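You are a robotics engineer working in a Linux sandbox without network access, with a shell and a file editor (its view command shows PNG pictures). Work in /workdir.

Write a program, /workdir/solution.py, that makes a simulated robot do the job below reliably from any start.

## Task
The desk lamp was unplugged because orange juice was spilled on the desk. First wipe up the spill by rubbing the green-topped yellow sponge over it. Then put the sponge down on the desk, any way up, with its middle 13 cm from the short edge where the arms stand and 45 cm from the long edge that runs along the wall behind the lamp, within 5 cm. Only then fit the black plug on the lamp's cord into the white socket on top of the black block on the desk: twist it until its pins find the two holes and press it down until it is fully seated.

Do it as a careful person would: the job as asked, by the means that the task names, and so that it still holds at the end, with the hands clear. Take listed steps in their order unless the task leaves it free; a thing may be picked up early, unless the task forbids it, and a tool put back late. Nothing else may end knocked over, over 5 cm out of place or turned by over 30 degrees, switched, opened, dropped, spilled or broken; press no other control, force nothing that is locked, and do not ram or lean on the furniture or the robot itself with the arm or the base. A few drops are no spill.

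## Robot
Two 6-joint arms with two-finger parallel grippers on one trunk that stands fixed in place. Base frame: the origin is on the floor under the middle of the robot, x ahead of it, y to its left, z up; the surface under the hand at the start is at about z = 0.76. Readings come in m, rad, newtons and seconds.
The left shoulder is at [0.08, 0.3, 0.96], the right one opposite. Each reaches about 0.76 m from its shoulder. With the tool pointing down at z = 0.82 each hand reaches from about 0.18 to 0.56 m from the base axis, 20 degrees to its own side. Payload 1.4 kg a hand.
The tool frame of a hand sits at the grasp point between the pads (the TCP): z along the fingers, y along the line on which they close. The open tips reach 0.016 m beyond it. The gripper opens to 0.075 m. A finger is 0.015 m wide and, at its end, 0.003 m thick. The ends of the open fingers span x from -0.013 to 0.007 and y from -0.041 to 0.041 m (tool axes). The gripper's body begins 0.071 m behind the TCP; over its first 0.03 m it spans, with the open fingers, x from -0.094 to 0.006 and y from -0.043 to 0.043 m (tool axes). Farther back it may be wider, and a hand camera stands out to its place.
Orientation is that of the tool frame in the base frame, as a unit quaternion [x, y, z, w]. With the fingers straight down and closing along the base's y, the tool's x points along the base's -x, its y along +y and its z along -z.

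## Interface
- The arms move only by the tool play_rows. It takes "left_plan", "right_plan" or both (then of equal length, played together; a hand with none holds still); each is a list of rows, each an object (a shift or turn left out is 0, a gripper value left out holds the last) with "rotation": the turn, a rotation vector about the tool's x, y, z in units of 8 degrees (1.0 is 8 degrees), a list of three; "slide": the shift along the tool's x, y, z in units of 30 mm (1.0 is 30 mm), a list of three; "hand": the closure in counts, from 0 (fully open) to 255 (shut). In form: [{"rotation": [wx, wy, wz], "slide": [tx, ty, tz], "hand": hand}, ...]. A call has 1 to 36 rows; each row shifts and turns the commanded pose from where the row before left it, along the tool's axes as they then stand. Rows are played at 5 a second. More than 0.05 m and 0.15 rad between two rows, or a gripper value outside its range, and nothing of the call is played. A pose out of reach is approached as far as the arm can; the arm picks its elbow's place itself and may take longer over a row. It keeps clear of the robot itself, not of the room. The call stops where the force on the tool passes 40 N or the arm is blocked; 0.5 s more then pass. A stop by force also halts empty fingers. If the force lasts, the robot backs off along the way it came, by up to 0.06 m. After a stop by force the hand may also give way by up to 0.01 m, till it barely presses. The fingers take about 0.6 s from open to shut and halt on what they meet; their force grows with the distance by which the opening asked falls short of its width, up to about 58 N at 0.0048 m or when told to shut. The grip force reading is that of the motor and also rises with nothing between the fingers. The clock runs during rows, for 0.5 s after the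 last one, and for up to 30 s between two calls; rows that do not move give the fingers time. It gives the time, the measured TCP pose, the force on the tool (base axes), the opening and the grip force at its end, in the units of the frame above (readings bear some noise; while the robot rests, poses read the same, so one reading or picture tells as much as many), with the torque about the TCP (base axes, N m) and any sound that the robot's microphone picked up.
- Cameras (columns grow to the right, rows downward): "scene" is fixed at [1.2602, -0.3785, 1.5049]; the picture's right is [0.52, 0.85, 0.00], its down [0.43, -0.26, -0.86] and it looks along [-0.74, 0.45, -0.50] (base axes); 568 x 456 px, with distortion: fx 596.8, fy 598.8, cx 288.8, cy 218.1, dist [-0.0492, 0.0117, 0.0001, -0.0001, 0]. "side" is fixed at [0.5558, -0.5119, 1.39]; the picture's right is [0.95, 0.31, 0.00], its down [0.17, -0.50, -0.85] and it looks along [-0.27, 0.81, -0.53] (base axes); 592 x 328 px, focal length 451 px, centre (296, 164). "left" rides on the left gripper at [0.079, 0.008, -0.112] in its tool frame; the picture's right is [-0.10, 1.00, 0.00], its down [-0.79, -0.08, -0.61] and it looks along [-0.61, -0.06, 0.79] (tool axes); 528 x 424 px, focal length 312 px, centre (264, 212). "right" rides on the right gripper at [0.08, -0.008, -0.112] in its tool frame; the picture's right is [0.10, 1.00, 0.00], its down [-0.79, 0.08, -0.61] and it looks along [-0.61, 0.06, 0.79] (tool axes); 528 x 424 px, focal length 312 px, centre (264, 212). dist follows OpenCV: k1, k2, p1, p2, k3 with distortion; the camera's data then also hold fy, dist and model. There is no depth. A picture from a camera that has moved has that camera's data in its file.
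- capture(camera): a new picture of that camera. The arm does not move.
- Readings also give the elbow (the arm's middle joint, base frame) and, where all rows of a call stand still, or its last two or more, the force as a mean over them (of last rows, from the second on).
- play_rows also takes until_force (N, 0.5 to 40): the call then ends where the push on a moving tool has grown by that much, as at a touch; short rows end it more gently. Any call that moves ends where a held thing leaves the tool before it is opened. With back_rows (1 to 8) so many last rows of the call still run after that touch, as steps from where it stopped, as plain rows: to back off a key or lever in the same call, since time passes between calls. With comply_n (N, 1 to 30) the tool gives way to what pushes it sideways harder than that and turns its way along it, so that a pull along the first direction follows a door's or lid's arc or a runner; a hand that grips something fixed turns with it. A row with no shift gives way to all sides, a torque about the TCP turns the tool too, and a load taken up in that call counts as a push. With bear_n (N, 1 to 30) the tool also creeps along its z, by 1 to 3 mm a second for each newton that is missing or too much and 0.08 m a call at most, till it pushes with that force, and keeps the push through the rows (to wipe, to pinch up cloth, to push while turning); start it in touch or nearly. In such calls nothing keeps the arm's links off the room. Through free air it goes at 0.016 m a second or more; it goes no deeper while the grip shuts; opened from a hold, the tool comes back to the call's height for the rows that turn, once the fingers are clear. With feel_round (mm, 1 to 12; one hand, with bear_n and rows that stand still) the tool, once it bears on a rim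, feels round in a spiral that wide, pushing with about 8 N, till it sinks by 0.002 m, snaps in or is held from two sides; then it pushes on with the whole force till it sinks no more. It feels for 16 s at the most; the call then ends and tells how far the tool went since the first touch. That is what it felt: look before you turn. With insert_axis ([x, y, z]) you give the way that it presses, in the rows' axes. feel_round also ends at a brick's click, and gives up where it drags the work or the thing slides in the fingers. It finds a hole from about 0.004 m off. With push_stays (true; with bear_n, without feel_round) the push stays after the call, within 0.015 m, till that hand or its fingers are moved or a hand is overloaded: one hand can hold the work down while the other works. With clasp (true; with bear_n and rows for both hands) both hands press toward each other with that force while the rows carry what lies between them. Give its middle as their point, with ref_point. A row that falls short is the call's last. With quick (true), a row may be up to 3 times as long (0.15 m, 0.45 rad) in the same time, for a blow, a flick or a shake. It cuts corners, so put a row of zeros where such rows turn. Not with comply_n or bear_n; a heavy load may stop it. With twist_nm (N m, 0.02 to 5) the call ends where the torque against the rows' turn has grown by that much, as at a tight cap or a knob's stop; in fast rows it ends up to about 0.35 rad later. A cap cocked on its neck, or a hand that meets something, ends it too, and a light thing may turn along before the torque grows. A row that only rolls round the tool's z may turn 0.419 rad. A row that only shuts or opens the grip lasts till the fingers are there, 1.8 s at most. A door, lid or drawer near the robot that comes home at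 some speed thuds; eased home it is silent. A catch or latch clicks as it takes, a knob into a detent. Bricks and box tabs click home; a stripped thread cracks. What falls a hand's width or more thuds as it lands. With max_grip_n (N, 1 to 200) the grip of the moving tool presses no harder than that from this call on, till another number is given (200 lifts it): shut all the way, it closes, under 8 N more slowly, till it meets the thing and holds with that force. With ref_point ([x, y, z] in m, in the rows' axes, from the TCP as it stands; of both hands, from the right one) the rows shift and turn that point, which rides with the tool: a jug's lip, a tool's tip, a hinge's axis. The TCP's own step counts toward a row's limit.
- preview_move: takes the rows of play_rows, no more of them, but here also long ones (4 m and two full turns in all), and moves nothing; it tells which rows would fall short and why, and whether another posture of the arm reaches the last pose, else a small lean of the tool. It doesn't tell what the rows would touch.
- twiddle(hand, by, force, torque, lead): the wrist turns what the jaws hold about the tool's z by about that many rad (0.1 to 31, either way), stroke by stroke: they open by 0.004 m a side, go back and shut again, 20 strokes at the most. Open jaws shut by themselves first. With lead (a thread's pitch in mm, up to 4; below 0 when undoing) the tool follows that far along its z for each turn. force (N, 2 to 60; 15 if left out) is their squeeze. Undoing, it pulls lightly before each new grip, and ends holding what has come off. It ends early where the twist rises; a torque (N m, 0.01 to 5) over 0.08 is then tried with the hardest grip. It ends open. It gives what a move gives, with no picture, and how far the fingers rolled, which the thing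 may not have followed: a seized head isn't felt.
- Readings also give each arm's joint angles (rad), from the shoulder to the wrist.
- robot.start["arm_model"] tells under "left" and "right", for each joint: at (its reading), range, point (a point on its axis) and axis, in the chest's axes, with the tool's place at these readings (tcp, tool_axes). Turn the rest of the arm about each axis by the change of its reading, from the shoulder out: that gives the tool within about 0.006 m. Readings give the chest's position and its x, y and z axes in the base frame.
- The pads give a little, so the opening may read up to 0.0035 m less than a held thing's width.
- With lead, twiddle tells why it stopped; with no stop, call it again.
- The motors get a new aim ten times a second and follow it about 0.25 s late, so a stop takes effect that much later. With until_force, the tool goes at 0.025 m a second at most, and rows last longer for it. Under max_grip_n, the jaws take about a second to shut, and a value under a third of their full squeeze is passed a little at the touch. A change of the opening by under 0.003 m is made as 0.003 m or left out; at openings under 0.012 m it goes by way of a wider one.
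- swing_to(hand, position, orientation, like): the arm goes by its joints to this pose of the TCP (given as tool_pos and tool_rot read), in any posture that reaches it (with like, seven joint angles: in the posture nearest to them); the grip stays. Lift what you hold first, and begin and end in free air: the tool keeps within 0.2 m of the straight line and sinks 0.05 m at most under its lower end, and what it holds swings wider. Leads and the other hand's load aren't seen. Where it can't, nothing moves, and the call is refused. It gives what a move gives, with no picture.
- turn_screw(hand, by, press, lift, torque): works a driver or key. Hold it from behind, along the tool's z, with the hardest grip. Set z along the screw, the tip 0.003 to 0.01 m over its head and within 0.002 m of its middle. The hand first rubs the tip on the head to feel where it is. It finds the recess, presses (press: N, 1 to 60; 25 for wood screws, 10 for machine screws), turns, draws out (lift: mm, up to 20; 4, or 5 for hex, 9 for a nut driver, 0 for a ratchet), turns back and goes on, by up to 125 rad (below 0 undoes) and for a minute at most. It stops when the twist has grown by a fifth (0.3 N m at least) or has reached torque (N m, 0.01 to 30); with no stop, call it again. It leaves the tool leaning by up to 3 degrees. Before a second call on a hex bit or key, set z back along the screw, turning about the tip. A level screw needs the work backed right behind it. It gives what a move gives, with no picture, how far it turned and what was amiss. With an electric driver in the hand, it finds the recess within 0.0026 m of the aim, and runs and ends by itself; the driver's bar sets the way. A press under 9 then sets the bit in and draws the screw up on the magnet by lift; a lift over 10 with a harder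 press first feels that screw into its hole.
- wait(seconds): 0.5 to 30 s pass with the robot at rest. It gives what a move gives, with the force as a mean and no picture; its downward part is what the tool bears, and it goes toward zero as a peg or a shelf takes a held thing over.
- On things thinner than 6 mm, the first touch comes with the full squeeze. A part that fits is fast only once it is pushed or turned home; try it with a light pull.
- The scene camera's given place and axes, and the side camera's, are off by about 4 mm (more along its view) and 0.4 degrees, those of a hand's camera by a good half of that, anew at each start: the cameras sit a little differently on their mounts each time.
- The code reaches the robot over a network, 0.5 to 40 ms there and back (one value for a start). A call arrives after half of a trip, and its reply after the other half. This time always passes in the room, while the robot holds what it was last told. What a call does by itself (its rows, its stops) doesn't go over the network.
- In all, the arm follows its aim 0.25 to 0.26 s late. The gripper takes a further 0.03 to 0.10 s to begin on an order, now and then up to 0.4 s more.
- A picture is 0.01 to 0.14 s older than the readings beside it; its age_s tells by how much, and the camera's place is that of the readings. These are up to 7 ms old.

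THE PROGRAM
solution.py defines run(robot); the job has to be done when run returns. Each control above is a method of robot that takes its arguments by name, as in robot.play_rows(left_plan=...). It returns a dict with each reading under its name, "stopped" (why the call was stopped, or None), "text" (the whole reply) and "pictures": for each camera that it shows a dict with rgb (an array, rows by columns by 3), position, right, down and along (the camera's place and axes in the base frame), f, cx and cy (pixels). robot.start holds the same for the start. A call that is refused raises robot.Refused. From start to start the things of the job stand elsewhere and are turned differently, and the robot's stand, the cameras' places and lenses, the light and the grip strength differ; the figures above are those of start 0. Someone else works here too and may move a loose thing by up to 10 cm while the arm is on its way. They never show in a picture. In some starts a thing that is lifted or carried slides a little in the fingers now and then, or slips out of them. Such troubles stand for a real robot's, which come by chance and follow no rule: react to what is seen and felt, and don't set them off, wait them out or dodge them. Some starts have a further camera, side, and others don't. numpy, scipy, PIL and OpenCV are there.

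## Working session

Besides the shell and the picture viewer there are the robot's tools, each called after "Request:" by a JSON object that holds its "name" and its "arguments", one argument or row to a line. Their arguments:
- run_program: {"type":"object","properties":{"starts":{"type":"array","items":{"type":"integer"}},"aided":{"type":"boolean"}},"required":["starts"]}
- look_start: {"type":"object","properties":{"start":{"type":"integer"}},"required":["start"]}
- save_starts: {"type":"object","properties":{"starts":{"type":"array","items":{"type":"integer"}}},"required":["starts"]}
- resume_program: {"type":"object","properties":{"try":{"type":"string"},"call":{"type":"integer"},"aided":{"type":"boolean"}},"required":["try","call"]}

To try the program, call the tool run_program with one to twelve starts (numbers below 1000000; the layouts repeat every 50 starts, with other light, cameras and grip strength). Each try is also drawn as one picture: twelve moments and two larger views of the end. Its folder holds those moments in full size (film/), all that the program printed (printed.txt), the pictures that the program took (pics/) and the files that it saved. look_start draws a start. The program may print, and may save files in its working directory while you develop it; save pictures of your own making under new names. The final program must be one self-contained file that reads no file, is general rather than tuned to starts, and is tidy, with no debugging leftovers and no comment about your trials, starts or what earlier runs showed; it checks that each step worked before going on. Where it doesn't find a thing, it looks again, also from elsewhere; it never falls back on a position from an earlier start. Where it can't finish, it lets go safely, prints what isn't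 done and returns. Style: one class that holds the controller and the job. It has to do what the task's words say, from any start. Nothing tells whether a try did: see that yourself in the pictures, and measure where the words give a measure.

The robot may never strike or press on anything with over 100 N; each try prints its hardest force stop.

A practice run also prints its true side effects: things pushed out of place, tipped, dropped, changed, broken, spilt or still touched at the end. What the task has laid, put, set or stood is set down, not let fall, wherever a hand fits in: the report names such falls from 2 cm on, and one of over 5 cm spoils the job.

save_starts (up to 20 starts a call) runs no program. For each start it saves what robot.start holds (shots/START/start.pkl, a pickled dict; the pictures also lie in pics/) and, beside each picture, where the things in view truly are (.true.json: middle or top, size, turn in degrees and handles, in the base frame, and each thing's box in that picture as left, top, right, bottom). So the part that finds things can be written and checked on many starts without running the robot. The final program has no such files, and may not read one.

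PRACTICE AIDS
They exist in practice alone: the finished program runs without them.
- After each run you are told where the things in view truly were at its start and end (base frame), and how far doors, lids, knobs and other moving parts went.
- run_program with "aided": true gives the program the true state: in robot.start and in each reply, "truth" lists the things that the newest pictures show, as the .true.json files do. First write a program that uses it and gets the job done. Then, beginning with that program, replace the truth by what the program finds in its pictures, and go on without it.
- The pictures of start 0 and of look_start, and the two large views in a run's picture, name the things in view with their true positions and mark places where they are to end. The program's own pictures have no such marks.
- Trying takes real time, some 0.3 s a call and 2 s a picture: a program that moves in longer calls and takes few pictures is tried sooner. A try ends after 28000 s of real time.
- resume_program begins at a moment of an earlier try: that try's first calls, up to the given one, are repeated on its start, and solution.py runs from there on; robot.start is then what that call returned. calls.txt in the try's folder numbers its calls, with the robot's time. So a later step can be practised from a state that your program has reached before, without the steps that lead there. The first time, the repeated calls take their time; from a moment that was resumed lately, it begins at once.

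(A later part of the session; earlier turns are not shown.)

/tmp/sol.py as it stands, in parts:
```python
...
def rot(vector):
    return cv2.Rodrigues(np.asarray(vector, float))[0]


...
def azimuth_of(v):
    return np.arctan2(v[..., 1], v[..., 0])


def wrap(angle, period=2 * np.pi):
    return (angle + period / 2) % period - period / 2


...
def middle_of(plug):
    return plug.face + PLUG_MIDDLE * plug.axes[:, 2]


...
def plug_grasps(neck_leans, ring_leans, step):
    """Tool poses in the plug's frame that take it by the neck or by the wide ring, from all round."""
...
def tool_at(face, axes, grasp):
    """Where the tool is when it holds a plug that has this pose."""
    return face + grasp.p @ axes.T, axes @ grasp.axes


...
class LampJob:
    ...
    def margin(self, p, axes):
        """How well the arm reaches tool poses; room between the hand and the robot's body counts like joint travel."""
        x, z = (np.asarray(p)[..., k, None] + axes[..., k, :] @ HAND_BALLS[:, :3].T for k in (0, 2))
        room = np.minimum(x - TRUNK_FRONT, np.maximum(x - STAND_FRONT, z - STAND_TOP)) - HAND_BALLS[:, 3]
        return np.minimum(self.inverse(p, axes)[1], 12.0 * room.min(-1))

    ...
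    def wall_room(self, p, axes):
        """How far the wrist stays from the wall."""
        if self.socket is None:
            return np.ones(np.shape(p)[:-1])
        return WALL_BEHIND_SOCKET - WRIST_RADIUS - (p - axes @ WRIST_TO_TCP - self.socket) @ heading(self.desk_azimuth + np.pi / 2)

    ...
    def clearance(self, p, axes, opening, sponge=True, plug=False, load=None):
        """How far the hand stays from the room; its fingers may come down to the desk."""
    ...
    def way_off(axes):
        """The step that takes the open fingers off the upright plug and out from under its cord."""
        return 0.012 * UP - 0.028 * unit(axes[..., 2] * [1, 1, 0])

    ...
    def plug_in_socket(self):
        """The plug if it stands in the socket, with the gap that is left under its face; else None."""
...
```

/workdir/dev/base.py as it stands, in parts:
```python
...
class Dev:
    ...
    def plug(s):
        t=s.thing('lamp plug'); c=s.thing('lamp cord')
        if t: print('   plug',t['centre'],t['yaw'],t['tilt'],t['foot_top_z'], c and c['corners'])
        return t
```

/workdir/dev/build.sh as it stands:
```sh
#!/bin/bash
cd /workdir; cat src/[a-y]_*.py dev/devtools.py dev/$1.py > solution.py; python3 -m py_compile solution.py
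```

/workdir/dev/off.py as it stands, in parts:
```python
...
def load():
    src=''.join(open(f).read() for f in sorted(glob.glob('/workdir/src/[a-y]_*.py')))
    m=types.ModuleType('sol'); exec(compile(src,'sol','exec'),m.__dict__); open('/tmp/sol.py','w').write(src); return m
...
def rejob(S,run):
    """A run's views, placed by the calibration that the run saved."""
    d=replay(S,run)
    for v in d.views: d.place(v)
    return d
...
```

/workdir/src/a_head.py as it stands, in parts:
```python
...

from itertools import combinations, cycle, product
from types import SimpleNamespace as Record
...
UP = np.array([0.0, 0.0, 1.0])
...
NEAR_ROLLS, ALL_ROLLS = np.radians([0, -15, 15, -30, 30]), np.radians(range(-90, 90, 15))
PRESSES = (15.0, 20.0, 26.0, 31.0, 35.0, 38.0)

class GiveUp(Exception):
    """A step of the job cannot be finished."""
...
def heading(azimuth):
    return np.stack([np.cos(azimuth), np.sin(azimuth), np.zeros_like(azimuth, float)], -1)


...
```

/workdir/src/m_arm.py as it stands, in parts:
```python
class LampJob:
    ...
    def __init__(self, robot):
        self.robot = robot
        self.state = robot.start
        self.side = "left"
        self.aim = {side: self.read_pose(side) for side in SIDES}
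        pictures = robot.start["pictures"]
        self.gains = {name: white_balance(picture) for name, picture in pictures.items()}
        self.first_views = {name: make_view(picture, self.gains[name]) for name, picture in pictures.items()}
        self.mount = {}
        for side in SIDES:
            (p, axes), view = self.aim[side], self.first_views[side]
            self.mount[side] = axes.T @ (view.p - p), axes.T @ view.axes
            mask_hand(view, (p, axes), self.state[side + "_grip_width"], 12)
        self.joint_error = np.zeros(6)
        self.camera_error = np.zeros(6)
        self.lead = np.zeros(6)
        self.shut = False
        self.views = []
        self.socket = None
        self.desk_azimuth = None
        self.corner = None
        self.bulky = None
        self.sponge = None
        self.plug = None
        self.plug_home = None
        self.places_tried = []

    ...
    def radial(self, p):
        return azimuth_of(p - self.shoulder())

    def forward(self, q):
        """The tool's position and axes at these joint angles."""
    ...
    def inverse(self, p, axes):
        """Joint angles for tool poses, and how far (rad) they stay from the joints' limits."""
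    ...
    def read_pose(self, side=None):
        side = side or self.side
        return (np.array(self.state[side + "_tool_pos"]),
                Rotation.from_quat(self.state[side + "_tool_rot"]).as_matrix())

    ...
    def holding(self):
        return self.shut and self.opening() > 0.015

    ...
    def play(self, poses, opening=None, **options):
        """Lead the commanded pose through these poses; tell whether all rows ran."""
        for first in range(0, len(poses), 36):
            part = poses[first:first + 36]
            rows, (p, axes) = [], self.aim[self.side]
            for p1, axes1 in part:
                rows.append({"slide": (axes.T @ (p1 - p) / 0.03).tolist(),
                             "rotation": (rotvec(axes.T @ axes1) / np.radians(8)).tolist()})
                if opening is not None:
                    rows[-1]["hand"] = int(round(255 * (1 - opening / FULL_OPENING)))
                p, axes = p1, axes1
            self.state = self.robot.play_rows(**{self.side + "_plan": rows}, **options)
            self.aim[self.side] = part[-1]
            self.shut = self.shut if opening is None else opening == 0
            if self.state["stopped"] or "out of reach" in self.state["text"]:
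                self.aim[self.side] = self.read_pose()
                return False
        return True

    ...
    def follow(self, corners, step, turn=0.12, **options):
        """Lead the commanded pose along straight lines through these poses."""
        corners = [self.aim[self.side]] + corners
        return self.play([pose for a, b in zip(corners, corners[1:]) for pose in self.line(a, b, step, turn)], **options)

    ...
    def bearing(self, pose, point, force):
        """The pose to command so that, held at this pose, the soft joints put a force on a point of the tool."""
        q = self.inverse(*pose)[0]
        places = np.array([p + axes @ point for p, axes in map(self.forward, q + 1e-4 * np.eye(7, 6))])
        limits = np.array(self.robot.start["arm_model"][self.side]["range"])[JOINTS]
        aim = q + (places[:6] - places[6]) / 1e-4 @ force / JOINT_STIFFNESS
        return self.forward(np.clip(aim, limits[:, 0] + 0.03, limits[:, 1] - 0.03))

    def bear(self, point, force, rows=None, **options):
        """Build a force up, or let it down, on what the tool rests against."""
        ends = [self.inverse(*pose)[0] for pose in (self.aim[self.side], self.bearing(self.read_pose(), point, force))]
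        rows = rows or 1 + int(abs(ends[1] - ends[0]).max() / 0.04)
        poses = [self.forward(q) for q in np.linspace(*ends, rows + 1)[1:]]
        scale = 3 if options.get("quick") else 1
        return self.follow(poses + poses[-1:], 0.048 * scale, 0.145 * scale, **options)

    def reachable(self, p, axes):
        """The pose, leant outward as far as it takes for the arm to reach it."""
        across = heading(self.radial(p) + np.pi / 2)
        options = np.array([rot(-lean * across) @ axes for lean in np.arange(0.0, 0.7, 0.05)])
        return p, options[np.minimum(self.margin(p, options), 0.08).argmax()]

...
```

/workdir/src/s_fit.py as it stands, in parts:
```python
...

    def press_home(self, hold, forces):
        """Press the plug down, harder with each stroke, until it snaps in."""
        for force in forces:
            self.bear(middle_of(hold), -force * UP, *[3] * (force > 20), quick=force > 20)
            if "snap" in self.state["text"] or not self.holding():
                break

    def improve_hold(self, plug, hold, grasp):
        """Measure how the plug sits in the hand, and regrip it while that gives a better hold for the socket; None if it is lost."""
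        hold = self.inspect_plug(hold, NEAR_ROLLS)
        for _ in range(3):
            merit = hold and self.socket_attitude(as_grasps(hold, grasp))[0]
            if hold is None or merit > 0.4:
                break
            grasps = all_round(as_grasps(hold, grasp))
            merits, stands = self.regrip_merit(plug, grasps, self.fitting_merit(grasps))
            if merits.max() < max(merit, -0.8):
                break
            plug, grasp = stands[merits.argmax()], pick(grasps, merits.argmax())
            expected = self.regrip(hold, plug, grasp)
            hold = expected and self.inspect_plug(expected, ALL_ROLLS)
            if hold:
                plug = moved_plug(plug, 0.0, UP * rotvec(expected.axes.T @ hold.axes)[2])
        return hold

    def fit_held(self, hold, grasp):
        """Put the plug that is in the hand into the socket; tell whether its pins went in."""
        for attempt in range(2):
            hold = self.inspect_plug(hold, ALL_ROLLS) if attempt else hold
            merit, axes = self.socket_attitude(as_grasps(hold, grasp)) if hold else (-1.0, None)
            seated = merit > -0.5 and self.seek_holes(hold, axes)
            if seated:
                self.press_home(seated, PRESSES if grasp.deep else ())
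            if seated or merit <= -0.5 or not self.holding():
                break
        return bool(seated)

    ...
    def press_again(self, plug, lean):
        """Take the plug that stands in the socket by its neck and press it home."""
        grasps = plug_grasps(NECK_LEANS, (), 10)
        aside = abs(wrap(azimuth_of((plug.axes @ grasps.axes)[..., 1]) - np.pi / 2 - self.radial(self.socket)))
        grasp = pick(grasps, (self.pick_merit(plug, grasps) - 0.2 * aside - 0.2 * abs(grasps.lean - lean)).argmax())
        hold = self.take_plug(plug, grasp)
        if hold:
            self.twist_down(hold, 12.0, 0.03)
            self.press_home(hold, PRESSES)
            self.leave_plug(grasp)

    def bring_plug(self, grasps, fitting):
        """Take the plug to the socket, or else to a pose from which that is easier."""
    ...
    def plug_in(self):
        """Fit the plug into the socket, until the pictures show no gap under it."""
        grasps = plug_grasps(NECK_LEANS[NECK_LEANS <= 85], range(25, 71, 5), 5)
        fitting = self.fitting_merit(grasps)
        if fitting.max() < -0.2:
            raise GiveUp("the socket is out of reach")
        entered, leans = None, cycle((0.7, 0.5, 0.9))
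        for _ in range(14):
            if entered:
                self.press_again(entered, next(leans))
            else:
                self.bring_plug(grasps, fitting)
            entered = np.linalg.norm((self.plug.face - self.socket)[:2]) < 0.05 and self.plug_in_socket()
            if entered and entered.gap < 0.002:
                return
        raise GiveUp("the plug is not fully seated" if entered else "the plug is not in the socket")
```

View /tmp/m.png

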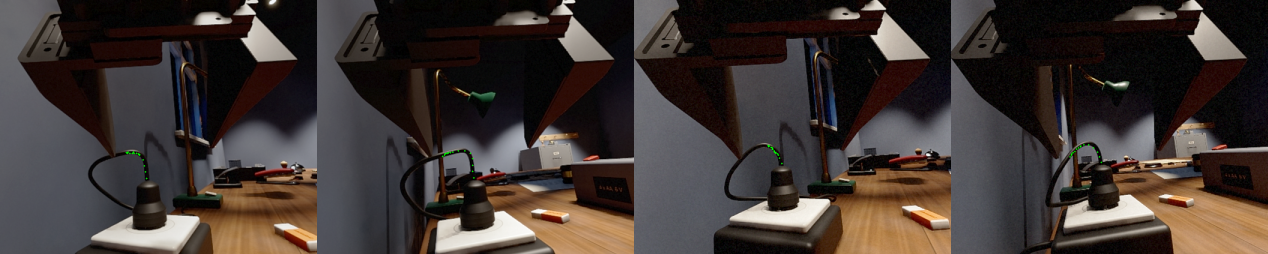

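```bash
cd /workdir && cat > dev/ed.py <<'E'
def sub(f,a,b):
    s=open('/workdir/src/'+f).read(); assert s.count(a)==1,(f,a,s.count(a)); open('/workdir/src/'+f,'w').write(s.replace(a,b))
def cut(f,a,b,new):
    """Replace from the text a up to (not including) the text b."""
    s=open('/workdir/src/'+f).read(); i=s.index(a); j=s.index(b,i+1) if b else len(s); open('/workdir/src/'+f,'w').write(s[:i]+new+s[j:])
E
python3 - <<'E'
import sys; sys.path.insert(0,'dev')
from ed import *
sub('a_head.py','PRESSES = (15.0, 20.0, 26.0, 31.0, 35.0, 38.0)','# The arm can keep up a push of about 20 N; harder ones are short strokes on top of it.\nSTEADY_PUSHES, STROKES = (15.0, 19.0), (28.0, 34.0, 39.0, 43.0)')
sub('m_arm.py','''        self.shut = False
''','''        self.shut = False
        self.snapped = False
''')
sub('m_arm.py','''            self.shut = self.shut if opening is None else opening == 0
''','''            self.shut = self.shut if opening is None else opening == 0
            self.snapped |= "snap" in self.state["text"]
''')
cut('m_arm.py','    def bear(self','    def reachable','''    def bear(self, point, force, quick=False):
        """Build a force up, or let it down, on what the tool rests against."""
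        ends = [self.inverse(*pose)[0] for pose in (self.aim[self.side], self.bearing(self.read_pose(), point, force))]
        rows, scale = (1, 3) if quick else (1 + int(abs(ends[1] - ends[0]).max() / 0.04), 1)
        poses = [self.forward(q) for q in np.linspace(*ends, rows + 1)[1:]]
        return self.follow(poses + poses[-1:], 0.048 * scale, 0.145 * scale, quick=quick)

''')
cut('s_fit.py','    def press_home','    def improve_hold','''    def press_home(self, hold):
        """Press the plug down, harder with each stroke, until it snaps in; the slant makes up for the arm's flexing."""
        way = 0.15 * heading(self.radial(self.socket)) - UP
        for stroke in STROKES:
            for force in (*STEADY_PUSHES, stroke):
                if self.snapped or not self.holding():
                    return
                self.bear(middle_of(hold), force * way, quick=force == stroke)

''')
sub('s_fit.py','''            if seated:
                self.press_home(seated, PRESSES if grasp.deep else ())
''','''            if seated and grasp.deep:
                self.press_home(seated)
''')
sub('s_fit.py','self.press_home(hold, PRESSES)','self.press_home(hold)')
sub('s_fit.py','- 0.2 * aside - 0.2 * abs(grasps.lean - lean)','- 0.5 * aside - 0.8 * abs(grasps.lean - lean)')
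cut('s_fit.py','        entered, leans = None',None,'''        leans = [0.6, 0.75, 0.5, 0.9]
        entered = None
        for _ in range(16):
            if entered:
                self.press_again(entered, leans.pop(0))
            else:
                self.snapped = False
                self.bring_plug(grasps, fitting)
            entered = np.linalg.norm((self.plug.face - self.socket)[:2]) < 0.05 and self.plug_in_socket()
            if entered and self.snapped and entered.gap < 0.003:
                return
            if entered and not leans:
                break
        raise GiveUp("the plug did not snap home" if entered else "the plug is not in the socket")
''')
sub('s_fit.py','until the pictures show no gap under it','until it is heard to snap in and the pictures show no gap under it')
sub('a_head.py','combinations, cycle, product','combinations, product')
E
bash dev/build.sh full
```

```text
(no output)
```

Request:
{"name": "run_program", "arguments": {
  "starts": [24,25,26,27,28,33,34,35,36,38,41,42],
  "aided": true
}}

```text
start 24: the program ran to its end; ended at 213 s after 168 calls; force stops 0; side effects: none; picture: runs/044_start24/film.png
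truly, at the start (base frame, m): sponge middle [0.331, 0.278, 0.776]; desk middle [1.135, -0.18, 0.38], turned 0.0 degrees; lamp plug middle [0.459, 0.305, 0.789], turned -175.0 degrees; desk socket middle [0.53, 0.38, 0.794], turned 0.0 degrees; coin middle [0.465, -0.14, 0.761], turned 50.0 degrees; coin middle [0.43, -0.185, 0.761], turned 150.0 degrees; magnifying glass middle [0.35, -0.26, 0.769], turned 12.0 degrees; coin middle [0.515, -0.125, 0.761], turned 100.0 degrees; lamp cord middle [0.601, 0.352, 0.793]; coin middle [0.5, -0.18, 0.761], turned 0.0 degrees; note checker middle [0.63, 0.07, 0.804], turned 0.0 degrees
truly, at the end (base frame, m): sponge middle [0.336, 0.003, 0.776]; desk middle [1.135, -0.18, 0.38], turned 0.0 degrees; lamp plug middle [0.53, 0.38, 0.816], turned -180.0 degrees; desk socket middle [0.53, 0.38, 0.794], turned 0.0 degrees; magnifying glass middle [0.35, -0.26, 0.769], turned 12.0 degrees; ruler middle [0.45, -0.355, 0.761], turned 1.0 degrees; coin middle [0.43, -0.185, 0.761], turned 150.0 degrees; coin middle [0.465, -0.14, 0.761], turned 50.0 degrees; coin middle [0.5, -0.18, 0.761], turned 0.0 degrees; coin middle [0.515, -0.125, 0.761], turned 100.0 degrees; lamp cord middle [0.632, 0.374, 0.799]; eraser middle [0.65, 0.235, 0.766], turned 25.0 degrees; calculator middle [0.65, -0.22, 0.77], turned -8.0 degrees; note checker middle [0.63, 0.07, 0.804], turned 0.0 degrees
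truly, parts that move: note checker switch turns from -12 (shut) to 12 (open) degrees: -12 at the start, -12 to -12 on the way, -12 at the end; desk lamp switch turns from -12 (shut) to 12 (open) degrees: 12 at the start, 12 to 12 on the way, 12 at the end
The job is done.

start 25: the program ran to its end; ended at 184 s after 153 calls; force stops 0; side effects: none; picture: runs/044_start25/film.png
truly, at the start (base frame, m): sponge middle [0.315, 0.267, 0.776]; desk middle [1.135, -0.18, 0.38], turned 0.0 degrees; lamp plug middle [0.58, 0.249, 0.789], turned 106.0 degrees; desk socket middle [0.53, 0.38, 0.794], turned 0.0 degrees; coin middle [0.465, -0.14, 0.761], turned 50.0 degrees; coin middle [0.43, -0.185, 0.761], turned 150.0 degrees; magnifying glass middle [0.35, -0.26, 0.769], turned 12.0 degrees; coin middle [0.515, -0.125, 0.761], turned 100.0 degrees; coin middle [0.5, -0.18, 0.761], turned 0.0 degrees; note checker middle [0.63, 0.07, 0.804], turned 0.0 degrees; eraser middle [0.65, 0.235, 0.766], turned 25.0 degrees; lamp cord middle [0.687, 0.313, 0.79]
truly, at the end (base frame, m): sponge middle [0.336, 0.004, 0.776]; desk middle [1.135, -0.18, 0.38], turned 0.0 degrees; lamp plug middle [0.53, 0.38, 0.816], turned 180.0 degrees; desk socket middle [0.53, 0.38, 0.794], turned 0.0 degrees; magnifying glass middle [0.35, -0.26, 0.769], turned 12.0 degrees; ruler middle [0.45, -0.355, 0.761], turned 1.0 degrees; coin middle [0.43, -0.185, 0.761], turned 150.0 degrees; coin middle [0.465, -0.14, 0.761], turned 50.0 degrees; coin middle [0.5, -0.18, 0.761], turned 0.0 degrees; coin middle [0.515, -0.125, 0.761], turned 100.0 degrees; lamp cord middle [0.621, 0.388, 0.806]; eraser middle [0.65, 0.235, 0.766], turned 25.0 degrees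; calculator middle [0.65, -0.22, 0.77], turned -8.0 degrees; note checker middle [0.63, 0.07, 0.804], turned 0.0 degrees
truly, parts that move: note checker switch turns from -12 (shut) to 12 (open) degrees: -12 at the start, -12 to -12 on the way, -12 at the end; desk lamp switch turns from -12 (shut) to 12 (open) degrees: 12 at the start, 12 to 12 on the way, 12 at the end
The job is done.

start 26: the program ran to its end; ended at 188 s after 158 calls; force stops 0; side effects: none; picture: runs/044_start26/film.png
truly, at the start (base frame, m): sponge middle [0.428, 0.243, 0.776]; desk middle [1.235, -0.18, 0.38], turned 0.0 degrees; lamp plug middle [0.58, 0.267, 0.789], turned -161.0 degrees; desk socket middle [0.63, 0.38, 0.794], turned 0.0 degrees; magnifying glass middle [0.45, -0.26, 0.769], turned 12.0 degrees; coin middle [0.53, -0.185, 0.761], turned 150.0 degrees; coin middle [0.565, -0.14, 0.761], turned 50.0 degrees; coin middle [0.615, -0.125, 0.761], turned 100.0 degrees; coin middle [0.6, -0.18, 0.761], turned 0.0 degrees
truly, at the end (base frame, m): sponge middle [0.434, 0.004, 0.776]; desk middle [1.235, -0.18, 0.38], turned 0.0 degrees; lamp plug middle [0.63, 0.38, 0.816], turned -180.0 degrees; desk socket middle [0.63, 0.38, 0.794], turned 0.0 degrees; magnifying glass middle [0.45, -0.26, 0.769], turned 12.0 degrees; ruler middle [0.55, -0.355, 0.761], turned 1.0 degrees; coin middle [0.53, -0.185, 0.761], turned 150.0 degrees; coin middle [0.565, -0.14, 0.761], turned 50.0 degrees; coin middle [0.6, -0.18, 0.761], turned 0.0 degrees; coin middle [0.615, -0.125, 0.761], turned 100.0 degrees
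truly, parts that move: note checker switch turns from -12 (shut) to 12 (open) degrees: -12 at the start, -12 to -12 on the way, -12 at the end; desk lamp switch turns from -12 (shut) to 12 (open) degrees: 12 at the start, 12 to 12 on the way, 12 at the end
The job is done.

start 27: the program ran to its end; ended at 190 s after 157 calls; force stops 1, the hardest at 40 N; side effects: none; picture: runs/044_start27/film.png
truly, at the start (base frame, m): sponge middle [0.427, 0.242, 0.776]; desk middle [1.235, -0.18, 0.38], turned 0.0 degrees; lamp plug middle [0.592, 0.275, 0.789], turned 158.0 degrees; desk socket middle [0.63, 0.38, 0.794], turned 0.0 degrees; coin middle [0.53, -0.185, 0.761], turned 150.0 degrees; magnifying glass middle [0.45, -0.26, 0.769], turned 12.0 degrees; coin middle [0.565, -0.14, 0.761], turned 50.0 degrees; coin middle [0.615, -0.125, 0.761], turned 100.0 degrees; coin middle [0.6, -0.18, 0.761], turned 0.0 degrees
truly, at the end (base frame, m): sponge middle [0.432, 0.001, 0.776]; desk middle [1.235, -0.18, 0.38], turned 0.0 degrees; lamp plug middle [0.63, 0.38, 0.816], turned 180.0 degrees; desk socket middle [0.63, 0.38, 0.794], turned 0.0 degrees; magnifying glass middle [0.45, -0.26, 0.769], turned 12.0 degrees; ruler middle [0.55, -0.355, 0.761], turned 1.0 degrees; coin middle [0.53, -0.185, 0.761], turned 150.0 degrees; coin middle [0.565, -0.14, 0.761], turned 50.0 degrees; coin middle [0.6, -0.18, 0.761], turned 0.0 degrees; coin middle [0.615, -0.125, 0.761], turned 100.0 degrees
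truly, parts that move: note checker switch turns from -12 (shut) to 12 (open) degrees: -12 at the start, -12 to -12 on the way, -12 at the end; desk lamp switch turns from -12 (shut) to 12 (open) degrees: 12 at the start, 12 to 12 on the way, 12 at the end
The job is done.

start 28: the program ran to its end; ended at 191 s after 159 calls; force stops 0; side effects: none; picture: runs/044_start28/film.png
truly, at the start (base frame, m): sponge middle [0.536, 0.152, 0.776]; desk middle [1.335, -0.28, 0.38], turned 0.0 degrees; lamp plug middle [0.636, 0.173, 0.789], turned -53.0 degrees; desk socket middle [0.73, 0.28, 0.794], turned 0.0 degrees
truly, at the end (base frame, m): sponge middle [0.532, -0.099, 0.776]; desk middle [1.335, -0.28, 0.38], turned 0.0 degrees; lamp plug middle [0.73, 0.28, 0.816], turned 0.0 degrees; desk socket middle [0.73, 0.28, 0.794], turned 0.0 degrees; magnifying glass middle [0.55, -0.36, 0.769], turned 12.0 degrees; coin middle [0.63, -0.285, 0.761], turned 150.0 degrees; coin middle [0.665, -0.24, 0.761], turned 50.0 degrees
truly, parts that move: note checker switch turns from -12 (shut) to 12 (open) degrees: -12 at the start, -12 to -12 on the way, -12 at the end; desk lamp switch turns from -12 (shut) to 12 (open) degrees: 12 at the start, 12 to 12 on the way, 12 at the end
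The job is done.

start 33: the program ran to its end; ended at 179 s after 149 calls; force stops 0; side effects: none; picture: runs/044_start33/film.png
truly, at the start (base frame, m): sponge middle [0.424, 0.266, 0.776]; desk middle [1.235, -0.18, 0.38], turned 0.0 degrees; lamp plug middle [0.541, 0.175, 0.789], turned 99.0 degrees; desk socket middle [0.63, 0.38, 0.794], turned 0.0 degrees; coin middle [0.53, -0.185, 0.761], turned 150.0 degrees; magnifying glass middle [0.45, -0.26, 0.769], turned 12.0 degrees; coin middle [0.565, -0.14, 0.761], turned 50.0 degrees; coin middle [0.615, -0.125, 0.761], turned 100.0 degrees; coin middle [0.6, -0.18, 0.761], turned 0.0 degrees
truly, at the end (base frame, m): sponge middle [0.435, 0.004, 0.776]; desk middle [1.235, -0.18, 0.38], turned 0.0 degrees; lamp plug middle [0.63, 0.38, 0.816], turned 180.0 degrees; desk socket middle [0.63, 0.38, 0.794], turned 0.0 degrees; magnifying glass middle [0.45, -0.26, 0.769], turned 12.0 degrees; coin middle [0.53, -0.185, 0.761], turned 150.0 degrees; ruler middle [0.55, -0.355, 0.761], turned 1.0 degrees; coin middle [0.565, -0.14, 0.761], turned 50.0 degrees; coin middle [0.6, -0.18, 0.761], turned 0.0 degrees; coin middle [0.615, -0.125, 0.761], turned 100.0 degrees
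truly, parts that move: note checker switch turns from -12 (shut) to 12 (open) degrees: -12 at the start, -12 to -12 on the way, -12 at the end; desk lamp switch turns from -12 (shut) to 12 (open) degrees: 12 at the start, 12 to 12 on the way, 12 at the end
The job is done.

start 34: the program ran to its end; ended at 176 s after 145 calls; force stops 0; side effects: none; picture: runs/044_start34/film.png
truly, at the start (base frame, m): sponge middle [0.341, 0.246, 0.776]; desk middle [1.135, -0.18, 0.38], turned 0.0 degrees; lamp plug middle [0.499, 0.172, 0.789], turned -52.0 degrees; desk socket middle [0.53, 0.38, 0.794], turned 0.0 degrees; coin middle [0.465, -0.14, 0.761], turned 50.0 degrees; coin middle [0.43, -0.185, 0.761], turned 150.0 degrees; coin middle [0.515, -0.125, 0.761], turned 100.0 degrees; magnifying glass middle [0.35, -0.26, 0.769], turned 12.0 degrees; coin middle [0.5, -0.18, 0.761], turned 0.0 degrees; note checker middle [0.63, 0.07, 0.804], turned 0.0 degrees
truly, at the end (base frame, m): sponge middle [0.336, 0.002, 0.776]; desk middle [1.135, -0.18, 0.38], turned 0.0 degrees; lamp plug middle [0.53, 0.38, 0.816], turned 0.0 degrees; desk socket middle [0.53, 0.38, 0.794], turned 0.0 degrees; magnifying glass middle [0.35, -0.26, 0.769], turned 12.0 degrees; ruler middle [0.45, -0.355, 0.761], turned 1.0 degrees; coin middle [0.43, -0.185, 0.761], turned 150.0 degrees; coin middle [0.465, -0.14, 0.761], turned 50.0 degrees; coin middle [0.5, -0.18, 0.761], turned 0.0 degrees; coin middle [0.515, -0.125, 0.761], turned 100.0 degrees; lamp cord middle [0.643, 0.375, 0.794]; eraser middle [0.65, 0.235, 0.766], turned 25.0 degrees; calculator middle [0.65, -0.22, 0.77], turned -8.0 degrees; note checker middle [0.63, 0.07, 0.804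], turned 0.0 degrees
truly, parts that move: note checker switch turns from -12 (shut) to 12 (open) degrees: -12 at the start, -12 to -12 on the way, -12 at the end; desk lamp switch turns from -12 (shut) to 12 (open) degrees: 12 at the start, 12 to 12 on the way, 12 at the end
The job is done.

start 35: the program ran to its end; ended at 177 s after 148 calls; force stops 0; side effects: none; picture: runs/044_start35/film.png
truly, at the start (base frame, m): sponge middle [0.367, 0.251, 0.776]; desk middle [1.185, -0.18, 0.38], turned 0.0 degrees; lamp plug middle [0.499, 0.189, 0.79], turned -137.0 degrees; desk socket middle [0.58, 0.38, 0.794], turned 0.0 degrees; magnifying glass middle [0.4, -0.26, 0.769], turned 12.0 degrees; ruler middle [0.5, -0.355, 0.761], turned 1.0 degrees; coin middle [0.48, -0.185, 0.761], turned 150.0 degrees; coin middle [0.55, -0.18, 0.761], turned 0.0 degrees; coin middle [0.515, -0.14, 0.761], turned 50.0 degrees; coin middle [0.565, -0.125, 0.761], turned 100.0 degrees; calculator middle [0.7, -0.22, 0.77], turned -8.0 degrees; highlighter middle [0.81, -0.27, 0.769], turned 75.0 degrees; lamp cord middle [0.658, 0.309, 0.787]; usb stick middle [0.79, -0.12, 0.764], turned 40.0 degrees
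truly, at the end (base frame, m): sponge middle [0.384, 0.004, 0.776]; desk middle [1.185, -0.18, 0.38], turned 0.0 degrees; lamp plug middle [0.58, 0.38, 0.816], turned 180.0 degrees; desk socket middle [0.58, 0.38, 0.794], turned 0.0 degrees; magnifying glass middle [0.4, -0.26, 0.769], turned 12.0 degrees; lamp cord middle [0.701, 0.343, 0.794]; eraser middle [0.7, 0.235, 0.766], turned 25.0 degrees; ruler middle [0.5, -0.355, 0.761], turned 1.0 degrees; coin middle [0.48, -0.185, 0.761], turned 150.0 degrees; coin middle [0.515, -0.14, 0.761], turned 50.0 degrees; coin middle [0.55, -0.18, 0.761], turned 0.0 degrees; note checker middle [0.68, 0.07, 0.804], turned 0.0 degrees; coin middle [0.565, -0.125, 0.761], turned 100.0 degrees; socket block cord middle [0.58, 0.466, 0.538]; note checker switch middle [0.75, 0.086, 0.851], turned to -12.0 degrees (shut -12.0, open 12.0); desk lamp switch middle [0.88, 0.369, 0.785], turned to 12.0 degrees (shut -12.0, open 12.0)
truly, parts that move: note checker switch turns from -12 (shut) to 12 (open) degrees: -12 at the start, -12 to -12 on the way, -12 at the end; desk lamp switch turns from -12 (shut) to 12 (open) degrees: 12 at the start, 12 to 12 on the way, 12 at the end
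The job is done.

start 36: the program ran to its end; ended at 189 s after 154 calls; force stops 0; side effects: none; picture: runs/044_start36/film.png
truly, at the start (base frame, m): sponge middle [0.339, 0.262, 0.776]; desk middle [1.135, -0.18, 0.38], turned 0.0 degrees; lamp plug middle [0.494, 0.256, 0.781], turned -148.0 degrees; desk socket middle [0.53, 0.38, 0.794], turned 0.0 degrees; magnifying glass middle [0.35, -0.26, 0.769], turned 12.0 degrees; ruler middle [0.45, -0.355, 0.761], turned 1.0 degrees; coin middle [0.43, -0.185, 0.761], turned 150.0 degrees; coin middle [0.5, -0.18, 0.761], turned 0.0 degrees; coin middle [0.465, -0.14, 0.761], turned 50.0 degrees; coin middle [0.515, -0.125, 0.761], turned 100.0 degrees; calculator middle [0.65, -0.22, 0.77], turned -8.0 degrees; highlighter middle [0.76, -0.27, 0.769], turned 75.0 degrees; lamp cord middle [0.606, 0.335, 0.77]; usb stick middle [0.74, -0.12, 0.764], turned 40.0 degrees; eraser middle [0.65, 0.235, 0.766], turned 25.0 degrees
truly, at the end (base frame, m): sponge middle [0.338, 0.001, 0.776]; desk middle [1.135, -0.18, 0.38], turned 0.0 degrees; lamp plug middle [0.53, 0.38, 0.816], turned 180.0 degrees; desk socket middle [0.53, 0.38, 0.794], turned 0.0 degrees; magnifying glass middle [0.35, -0.26, 0.769], turned 12.0 degrees; ruler middle [0.45, -0.355, 0.761], turned 1.0 degrees; coin middle [0.43, -0.185, 0.761], turned 150.0 degrees; coin middle [0.465, -0.14, 0.761], turned 50.0 degrees; coin middle [0.5, -0.18, 0.761], turned 0.0 degrees; coin middle [0.515, -0.125, 0.761], turned 100.0 degrees; lamp cord middle [0.63, 0.381, 0.799]; calculator middle [0.65, -0.22, 0.77], turned -8.0 degrees; eraser middle [0.65, 0.235, 0.766], turned 25.0 degrees; note checker middle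 [0.63, 0.07, 0.804], turned 0.0 degrees
truly, parts that move: note checker switch turns from -12 (shut) to 12 (open) degrees: -12 at the start, -12 to -12 on the way, -12 at the end; desk lamp switch turns from -12 (shut) to 12 (open) degrees: 12 at the start, 12 to 12 on the way, 12 at the end
The job is done.

start 38: the program ran to its end; ended at 186 s after 154 calls; force stops 0; side effects: none; picture: runs/044_start38/film.png
truly, at the start (base frame, m): sponge middle [0.328, 0.277, 0.776]; desk middle [1.135, -0.18, 0.38], turned 0.0 degrees; lamp plug middle [0.517, 0.233, 0.789], turned -117.0 degrees; desk socket middle [0.53, 0.38, 0.794], turned 0.0 degrees; magnifying glass middle [0.35, -0.26, 0.769], turned 12.0 degrees; ruler middle [0.45, -0.355, 0.761], turned 1.0 degrees; coin middle [0.43, -0.185, 0.761], turned 150.0 degrees; coin middle [0.5, -0.18, 0.761], turned 0.0 degrees; coin middle [0.465, -0.14, 0.761], turned 50.0 degrees; coin middle [0.515, -0.125, 0.761], turned 100.0 degrees; calculator middle [0.65, -0.22, 0.77], turned -8.0 degrees; highlighter middle [0.76, -0.27, 0.769], turned 75.0 degrees; lamp cord middle [0.64, 0.292, 0.786]; usb stick middle [0.74, -0.12, 0.764], turned 40.0 degrees; eraser middle [0.65, 0.235, 0.766], turned 25.0 degrees; note checker middle [0.63, 0.07, 0.804], turned 0.0 degrees
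truly, at the end (base frame, m): sponge middle [0.334, 0.001, 0.776]; desk middle [1.135, -0.18, 0.38], turned 0.0 degrees; lamp plug middle [0.53, 0.38, 0.816], turned 0.0 degrees; desk socket middle [0.53, 0.38, 0.794], turned 0.0 degrees; magnifying glass middle [0.35, -0.26, 0.769], turned 12.0 degrees; ruler middle [0.45, -0.355, 0.761], turned 1.0 degrees; coin middle [0.43, -0.185, 0.761], turned 150.0 degrees; coin middle [0.465, -0.14, 0.761], turned 50.0 degrees; coin middle [0.5, -0.18, 0.761], turned 0.0 degrees; coin middle [0.515, -0.125, 0.761], turned 100.0 degrees; lamp cord middle [0.643, 0.37, 0.795]; calculator middle [0.65, -0.22, 0.77], turned -8.0 degrees; eraser middle [0.65, 0.235, 0.766], turned 25.0 degrees; note checker middle [0.63, 0.07, 0.804], turned 0.0 degrees
truly, parts that move: note checker switch turns from -12 (shut) to 12 (open) degrees: -12 at the start, -12 to -12 on the way, -12 at the end; desk lamp switch turns from -12 (shut) to 12 (open) degrees: 12 at the start, 12 to 12 on the way, 12 at the end
The job is done.

start 41: the program ran to its end; ended at 189 s after 146 calls; force stops 0; side effects: none; picture: runs/044_start41/film.png
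truly, at the start (base frame, m): sponge middle [0.44, 0.246, 0.776]; desk middle [1.235, -0.18, 0.38], turned 0.0 degrees; lamp plug middle [0.558, 0.262, 0.781], turned -156.0 degrees; desk socket middle [0.63, 0.38, 0.794], turned 0.0 degrees; coin middle [0.53, -0.185, 0.761], turned 150.0 degrees; magnifying glass middle [0.45, -0.26, 0.769], turned 12.0 degrees; coin middle [0.565, -0.14, 0.761], turned 50.0 degrees; coin middle [0.615, -0.125, 0.761], turned 100.0 degrees; coin middle [0.6, -0.18, 0.761], turned 0.0 degrees
truly, at the end (base frame, m): sponge middle [0.429, 0.005, 0.776]; desk middle [1.235, -0.18, 0.38], turned 0.0 degrees; lamp plug middle [0.63, 0.38, 0.817], turned -180.0 degrees; desk socket middle [0.63, 0.38, 0.794], turned 0.0 degrees; magnifying glass middle [0.45, -0.26, 0.769], turned 12.0 degrees; coin middle [0.53, -0.185, 0.761], turned 150.0 degrees; ruler middle [0.55, -0.355, 0.761], turned 1.0 degrees; coin middle [0.565, -0.14, 0.761], turned 50.0 degrees; coin middle [0.6, -0.18, 0.761], turned 0.0 degrees; coin middle [0.615, -0.125, 0.761], turned 100.0 degrees
truly, parts that move: desk lamp switch turns from -12 (shut) to 12 (open) degrees: 12 at the start, 12 to 12 on the way, 12 at the end; note checker switch turns from -12 (shut) to 12 (open) degrees: -12 at the start, -12 to -12 on the way, -12 at the end
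The job is done.

start 42: the program ran to its end; ended at 282 s after 235 calls; force stops 0; side effects: none; picture: runs/044_start42/film.png
truly, at the start (base frame, m): sponge middle [0.388, 0.272, 0.776]; desk middle [1.185, -0.18, 0.38], turned 0.0 degrees; lamp plug middle [0.574, 0.187, 0.789], turned 78.0 degrees; desk socket middle [0.58, 0.38, 0.794], turned 0.0 degrees; coin middle [0.48, -0.185, 0.761], turned 150.0 degrees; coin middle [0.515, -0.14, 0.761], turned 50.0 degrees; magnifying glass middle [0.4, -0.26, 0.769], turned 12.0 degrees; coin middle [0.565, -0.125, 0.761], turned 100.0 degrees; coin middle [0.55, -0.18, 0.761], turned 0.0 degrees; lamp cord middle [0.706, 0.291, 0.791]; eraser middle [0.7, 0.235, 0.766], turned 25.0 degrees
truly, at the end (base frame, m): sponge middle [0.383, 0.005, 0.776]; desk middle [1.185, -0.18, 0.38], turned 0.0 degrees; lamp plug middle [0.58, 0.38, 0.816], turned 180.0 degrees; desk socket middle [0.58, 0.38, 0.794], turned 0.0 degrees; magnifying glass middle [0.4, -0.26, 0.769], turned 12.0 degrees; ruler middle [0.5, -0.355, 0.761], turned 1.0 degrees; coin middle [0.48, -0.185, 0.761], turned 150.0 degrees; coin middle [0.515, -0.14, 0.761], turned 50.0 degrees; coin middle [0.55, -0.18, 0.761], turned 0.0 degrees; coin middle [0.565, -0.125, 0.761], turned 100.0 degrees; lamp cord middle [0.668, 0.392, 0.808]
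truly, parts that move: note checker switch turns from -12 (shut) to 12 (open) degrees: -12 at the start, -12 to -12 on the way, -12 at the end; desk lamp switch turns from -12 (shut) to 12 (open) degrees: 12 at the start, 12 to 12 on the way, 12 at the end
The job is done.
```

```bash
cd /workdir && python3 dev/rep.py 044
```

```text
24 : P(t1 m0.83) J44.8 S W put J3.1 S W put J0.0 P(t1 m0.85) take(55 0.94) a0.93 a0.93 s(1,0,14) s(1,1,-13 slip) p15 p19 snap p28 gap0.3 | calls 169
25 : P(t1 m0.84) J33.5 S W put J0.0 P(t1 m0.82) take(45 0.93) a0.97 a0.97 s(1,0,12) s(-2,0,-13) p15 p19 snap p28 gap0.5 | calls 154
26 : P(t5 m0.85) J20.3 S W put J0.0 P(t6 m0.84) take(55 0.93) a0.94 a0.94 s(-0,2,12) s(-2,-2,-16) p15 p19 snap p28 gap0.4 | calls 159
27 : P(t2 m0.89) J24.7 S W put J0.0 P(t1 m0.87) take(60 0.94) a0.94 a0.94 s(2,2,12 slip) s(-1,-4,-14) p15 p19 snap p28 gap0.5 | calls 158
28 : P(t1 m0.87) J23.8 S W put J0.0 P(t1 m0.85) take(50 1.00) a0.99 a0.99 s(1,-0,9) s(-2,-2,-9) p15 p19 snap p28 gap0.2 | calls 160
33 : P(t9 m0.91) J29.2 S W put J0.0 P(t9 m0.89) take(55 0.94) a0.93 a0.93 s(-0,0,13) s(-1,-2,-13) p15 p19 snap p28 gap0.4 | calls 150
34 : P(t2 m0.80) J23.3 S W put J0.0 P(t1 m0.82) take(50 1.00) a1.00 a1.00 s(-0,0,13) s(0,-2,-11 slip) p15 p19 snap p28 gap0.5 | calls 146
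35 : P(t5 m0.82) J27.0 S W put J0.0 P(t6 m0.85) take(50 1.00) a0.99 a0.99 s(1,1,13) s(-1,-2,-13) p15 p19 p28 p15 p19 !blocked p34 p15 p19 snap p39 !reach gap0.7 | calls 150
36 : P(t64 m0.74) J24.4 S W put J0.0 P(t64 m0.73) take(55 0.93) a0.93 a0.93 s(-1,-1,12) s(-2,-4,-14) p15 p19 snap p28 gap0.5 | calls 155
38 : P(t1 m0.84) J41.7 S W put J0.0 P(t1 m0.84) take(45 1.00) a0.97 a0.97 s(-0,0,13) s(3,-1,-13 slip) p15 p19 snap p28 gap0.4 | calls 155
41 : P(t63 m0.87) J19.4 S W put J0.0 P(t63 m0.88) take(55 0.96) a0.96 a0.96 s(0,1,10) s(-4,-2,-12) p15 p19 p28 p15 p19 !blocked p34 p15 p19 snap p39 gap1.1 | calls 147
42 : P(t1 m0.79) J43.4 S W put J0.0 P(t1 m0.84) take(50 0.99) !hand): the held thing left the tool; the comman [] LOST P(t88 m0.78) shift0.53 take(100 1.00) laid P(t88 m0.84) take(70 0.94) a0.93 a0.93 s(1,0,14) s(-2,-2,-15) p15 p19 snap p28 !reach gap0.3 | calls 240
```

```bash
cd /workdir && cat > /tmp/t66.py <<'E'
import sys; sys.path.insert(0,'/workdir/dev')
from off import *
np.set_printoptions(precision=2,suppress=True,linewidth=220)
S=load()
for run in sys.argv[1:]:
    d=rejob(S,run); print(run,d.socket,np.degrees(d.desk_azimuth),'radial',np.degrees(d.radial(d.socket)),'jerr',np.degrees(d.joint_error))
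    print(np.degrees(np.array(d.robot.start['arm_model'][d.side]['range'])).T)
    g=S.plug_grasps(S.NECK_LEANS,(),5); att=S.rot(S.UP*d.desk_azimuth)
    gap=np.outer(np.where(g.deep,0,0.011),S.UP); p,A=S.tool_at(d.socket+gap,att,g)
    rel=np.degrees(S.wrap(S.azimuth_of(A[...,1])-np.pi/2-d.desk_azimuth)); c=np.degrees(d.radial(d.socket)-d.desk_azimuth)
    for lean in (55,60,65,70,72.5,77.5,82.5):
        k=np.nonzero((abs(np.degrees(g.lean)-lean)<1)&(abs(rel-c)<48))[0]; k=k[np.argsort(rel[k])]
        if lean==55: print('     ',' '.join('%8.0f'%x for x in rel[k]))
        reach=d.margin(np.stack([p[k],p[k]+0.045*S.UP-gap[k]]),A[k]).min(0)
        room=np.minimum(d.clearance(p[k],A[k],0.036),d.wall_room(p[k]+d.way_off(A[k]),A[k])+0.006)
        print('%5.1f'%lean,' '.join('%4.0f/%-3.0f'%(a*100,b*1000) for a,b in zip(reach,room)))
E
python3 /tmp/t66.py 038_start7 038_start8
```

```text
038_start7 [ 0.79 -0.17  0.81] -45.056488064056325 radial 9.89536288708737 jerr [-0.   -0.24  0.21 -1.32 -0.63  1.03]
[[-148.  -88.    0.    2.  -88.    2. -118.]
 [ 173.  118.    0.  175.   88.  178.  118.]]
            10       15       20       25       30       35       40       45       50       55       60       65       70       75       80       85       90       95      100
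 55.0  -95/23   -85/23   -77/23   -69/23   -63/23   -58/23   -55/23   -52/23   -50/23   -50/23   -50/23   -52/23   -55/23   -58/23   -63/23   -69/23   -77/23   -85/23   -95/23 
 60.0  -83/23   -72/23   -63/23   -56/23   -50/23   -45/23   -41/23   -38/23   -36/23   -36/23   -36/23   -38/23   -41/23   -45/23   -50/23   -56/23   -64/23   -73/23   -83/23 
 65.0  -71/23   -61/23   -52/23   -44/23   -38/23   -32/23   -28/23   -26/23   -24/23   -23/23   -24/23   -26/23   -29/23   -33/23   -38/23   -44/23   -52/23   -61/23   -71/23 
 70.0  -60/21   -50/21   -41/21   -34/21   -27/21   -22/21    -0/21    11/21    16/21    18/21    16/21    11/21    -1/21   -22/21   -27/21   -34/21   -41/21   -50/21   -61/21 
 72.5  -56/15   -45/15   -37/15   -29/15   -23/15     2/15    16/15    23/15    27/15    29/15    27/15    23/15    16/15     2/15   -23/15   -29/15   -37/15   -46/15   -56/15 
 77.5  -48/14   -38/14   -29/14   -22/14    11/14    25/14    33/14    39/14    42/14    43/14    42/14    39/14    33/14    25/14    10/14   -22/14   -29/14   -38/14   -48/14 
 82.5  -42/2    -33/2    -25/2      4/2     23/2     34/2     41/2     46/2     49/2     50/2     49/2     46/2     41/2     34/2     23/2      3/2    -25/2    -33/2    -43/2  
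038_start8 [0.78 0.33 0.81] 0.29413754598394437 radial 2.7571702526417847 jerr [-0.    0.06  0.19 -0.08  1.18 -1.93]
[[-148.  -88.    0.    2.  -88.    2. -118.]
 [ 173.  118.    0.  175.   88.  178.  118.]]
           -45      -40      -35      -30      -25      -20      -15      -10       -5        0        5       10       15       20       25       30       35       40       45       50
 55.0  -84/-1   -74/8    -65/18   -57/23   -51/23   -45/23   -41/23   -38/23   -36/23   -35/23   -35/23   -36/23   -38/23   -41/23   -45/23   -51/23   -57/23   -65/23   -74/23   -85/23 
 60.0  -72/-9   -62/1    -52/12   -44/23   -37/23   -32/23   -28/23   -24/23   -22/23   -21/23   -21/23   -22/23   -24/23   -28/23   -32/23   -38/23   -44/23   -52/23   -62/23   -73/23 
 65.0  -61/-16  -50/-5   -41/6    -33/18   -26/23   -20/23     9/23    19/23    25/23    27/23    27/23    25/23    19/23     9/23   -20/23   -26/23   -33/23   -41/23   -50/23   -61/23 
 70.0  -51/-22  -40/-11  -31/1    -23/14     9/21    25/21    34/21    40/21    44/21    46/21    46/21    44/21    40/21    34/21    25/21     9/21   -23/21   -31/21   -40/21   -51/21 
 72.5  -46/-25  -35/-14  -26/-2    -1/12    22/15    34/15    42/15    48/15    51/15    53/15    53/15    51/15    48/15    42/15    34/15    22/15    -1/15   -26/15   -35/15   -46/15 
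 77.5  -38/-31  -28/-19   -3/-6    23/8     37/14    47/14    54/14    58/14    62/14    63/14    63/14    62/14    58/14    54/14    47/14    37/14    23/14    -4/14   -28/14   -38/14 
 82.5  -33/-35  -23/-23   14/-9    32/2     44/2     53/2     60/2     64/2     67/2     69/2     69/2     67/2     64/2     60/2     53/2     44/2     32/2     14/2    -23/2    -33/2  
```

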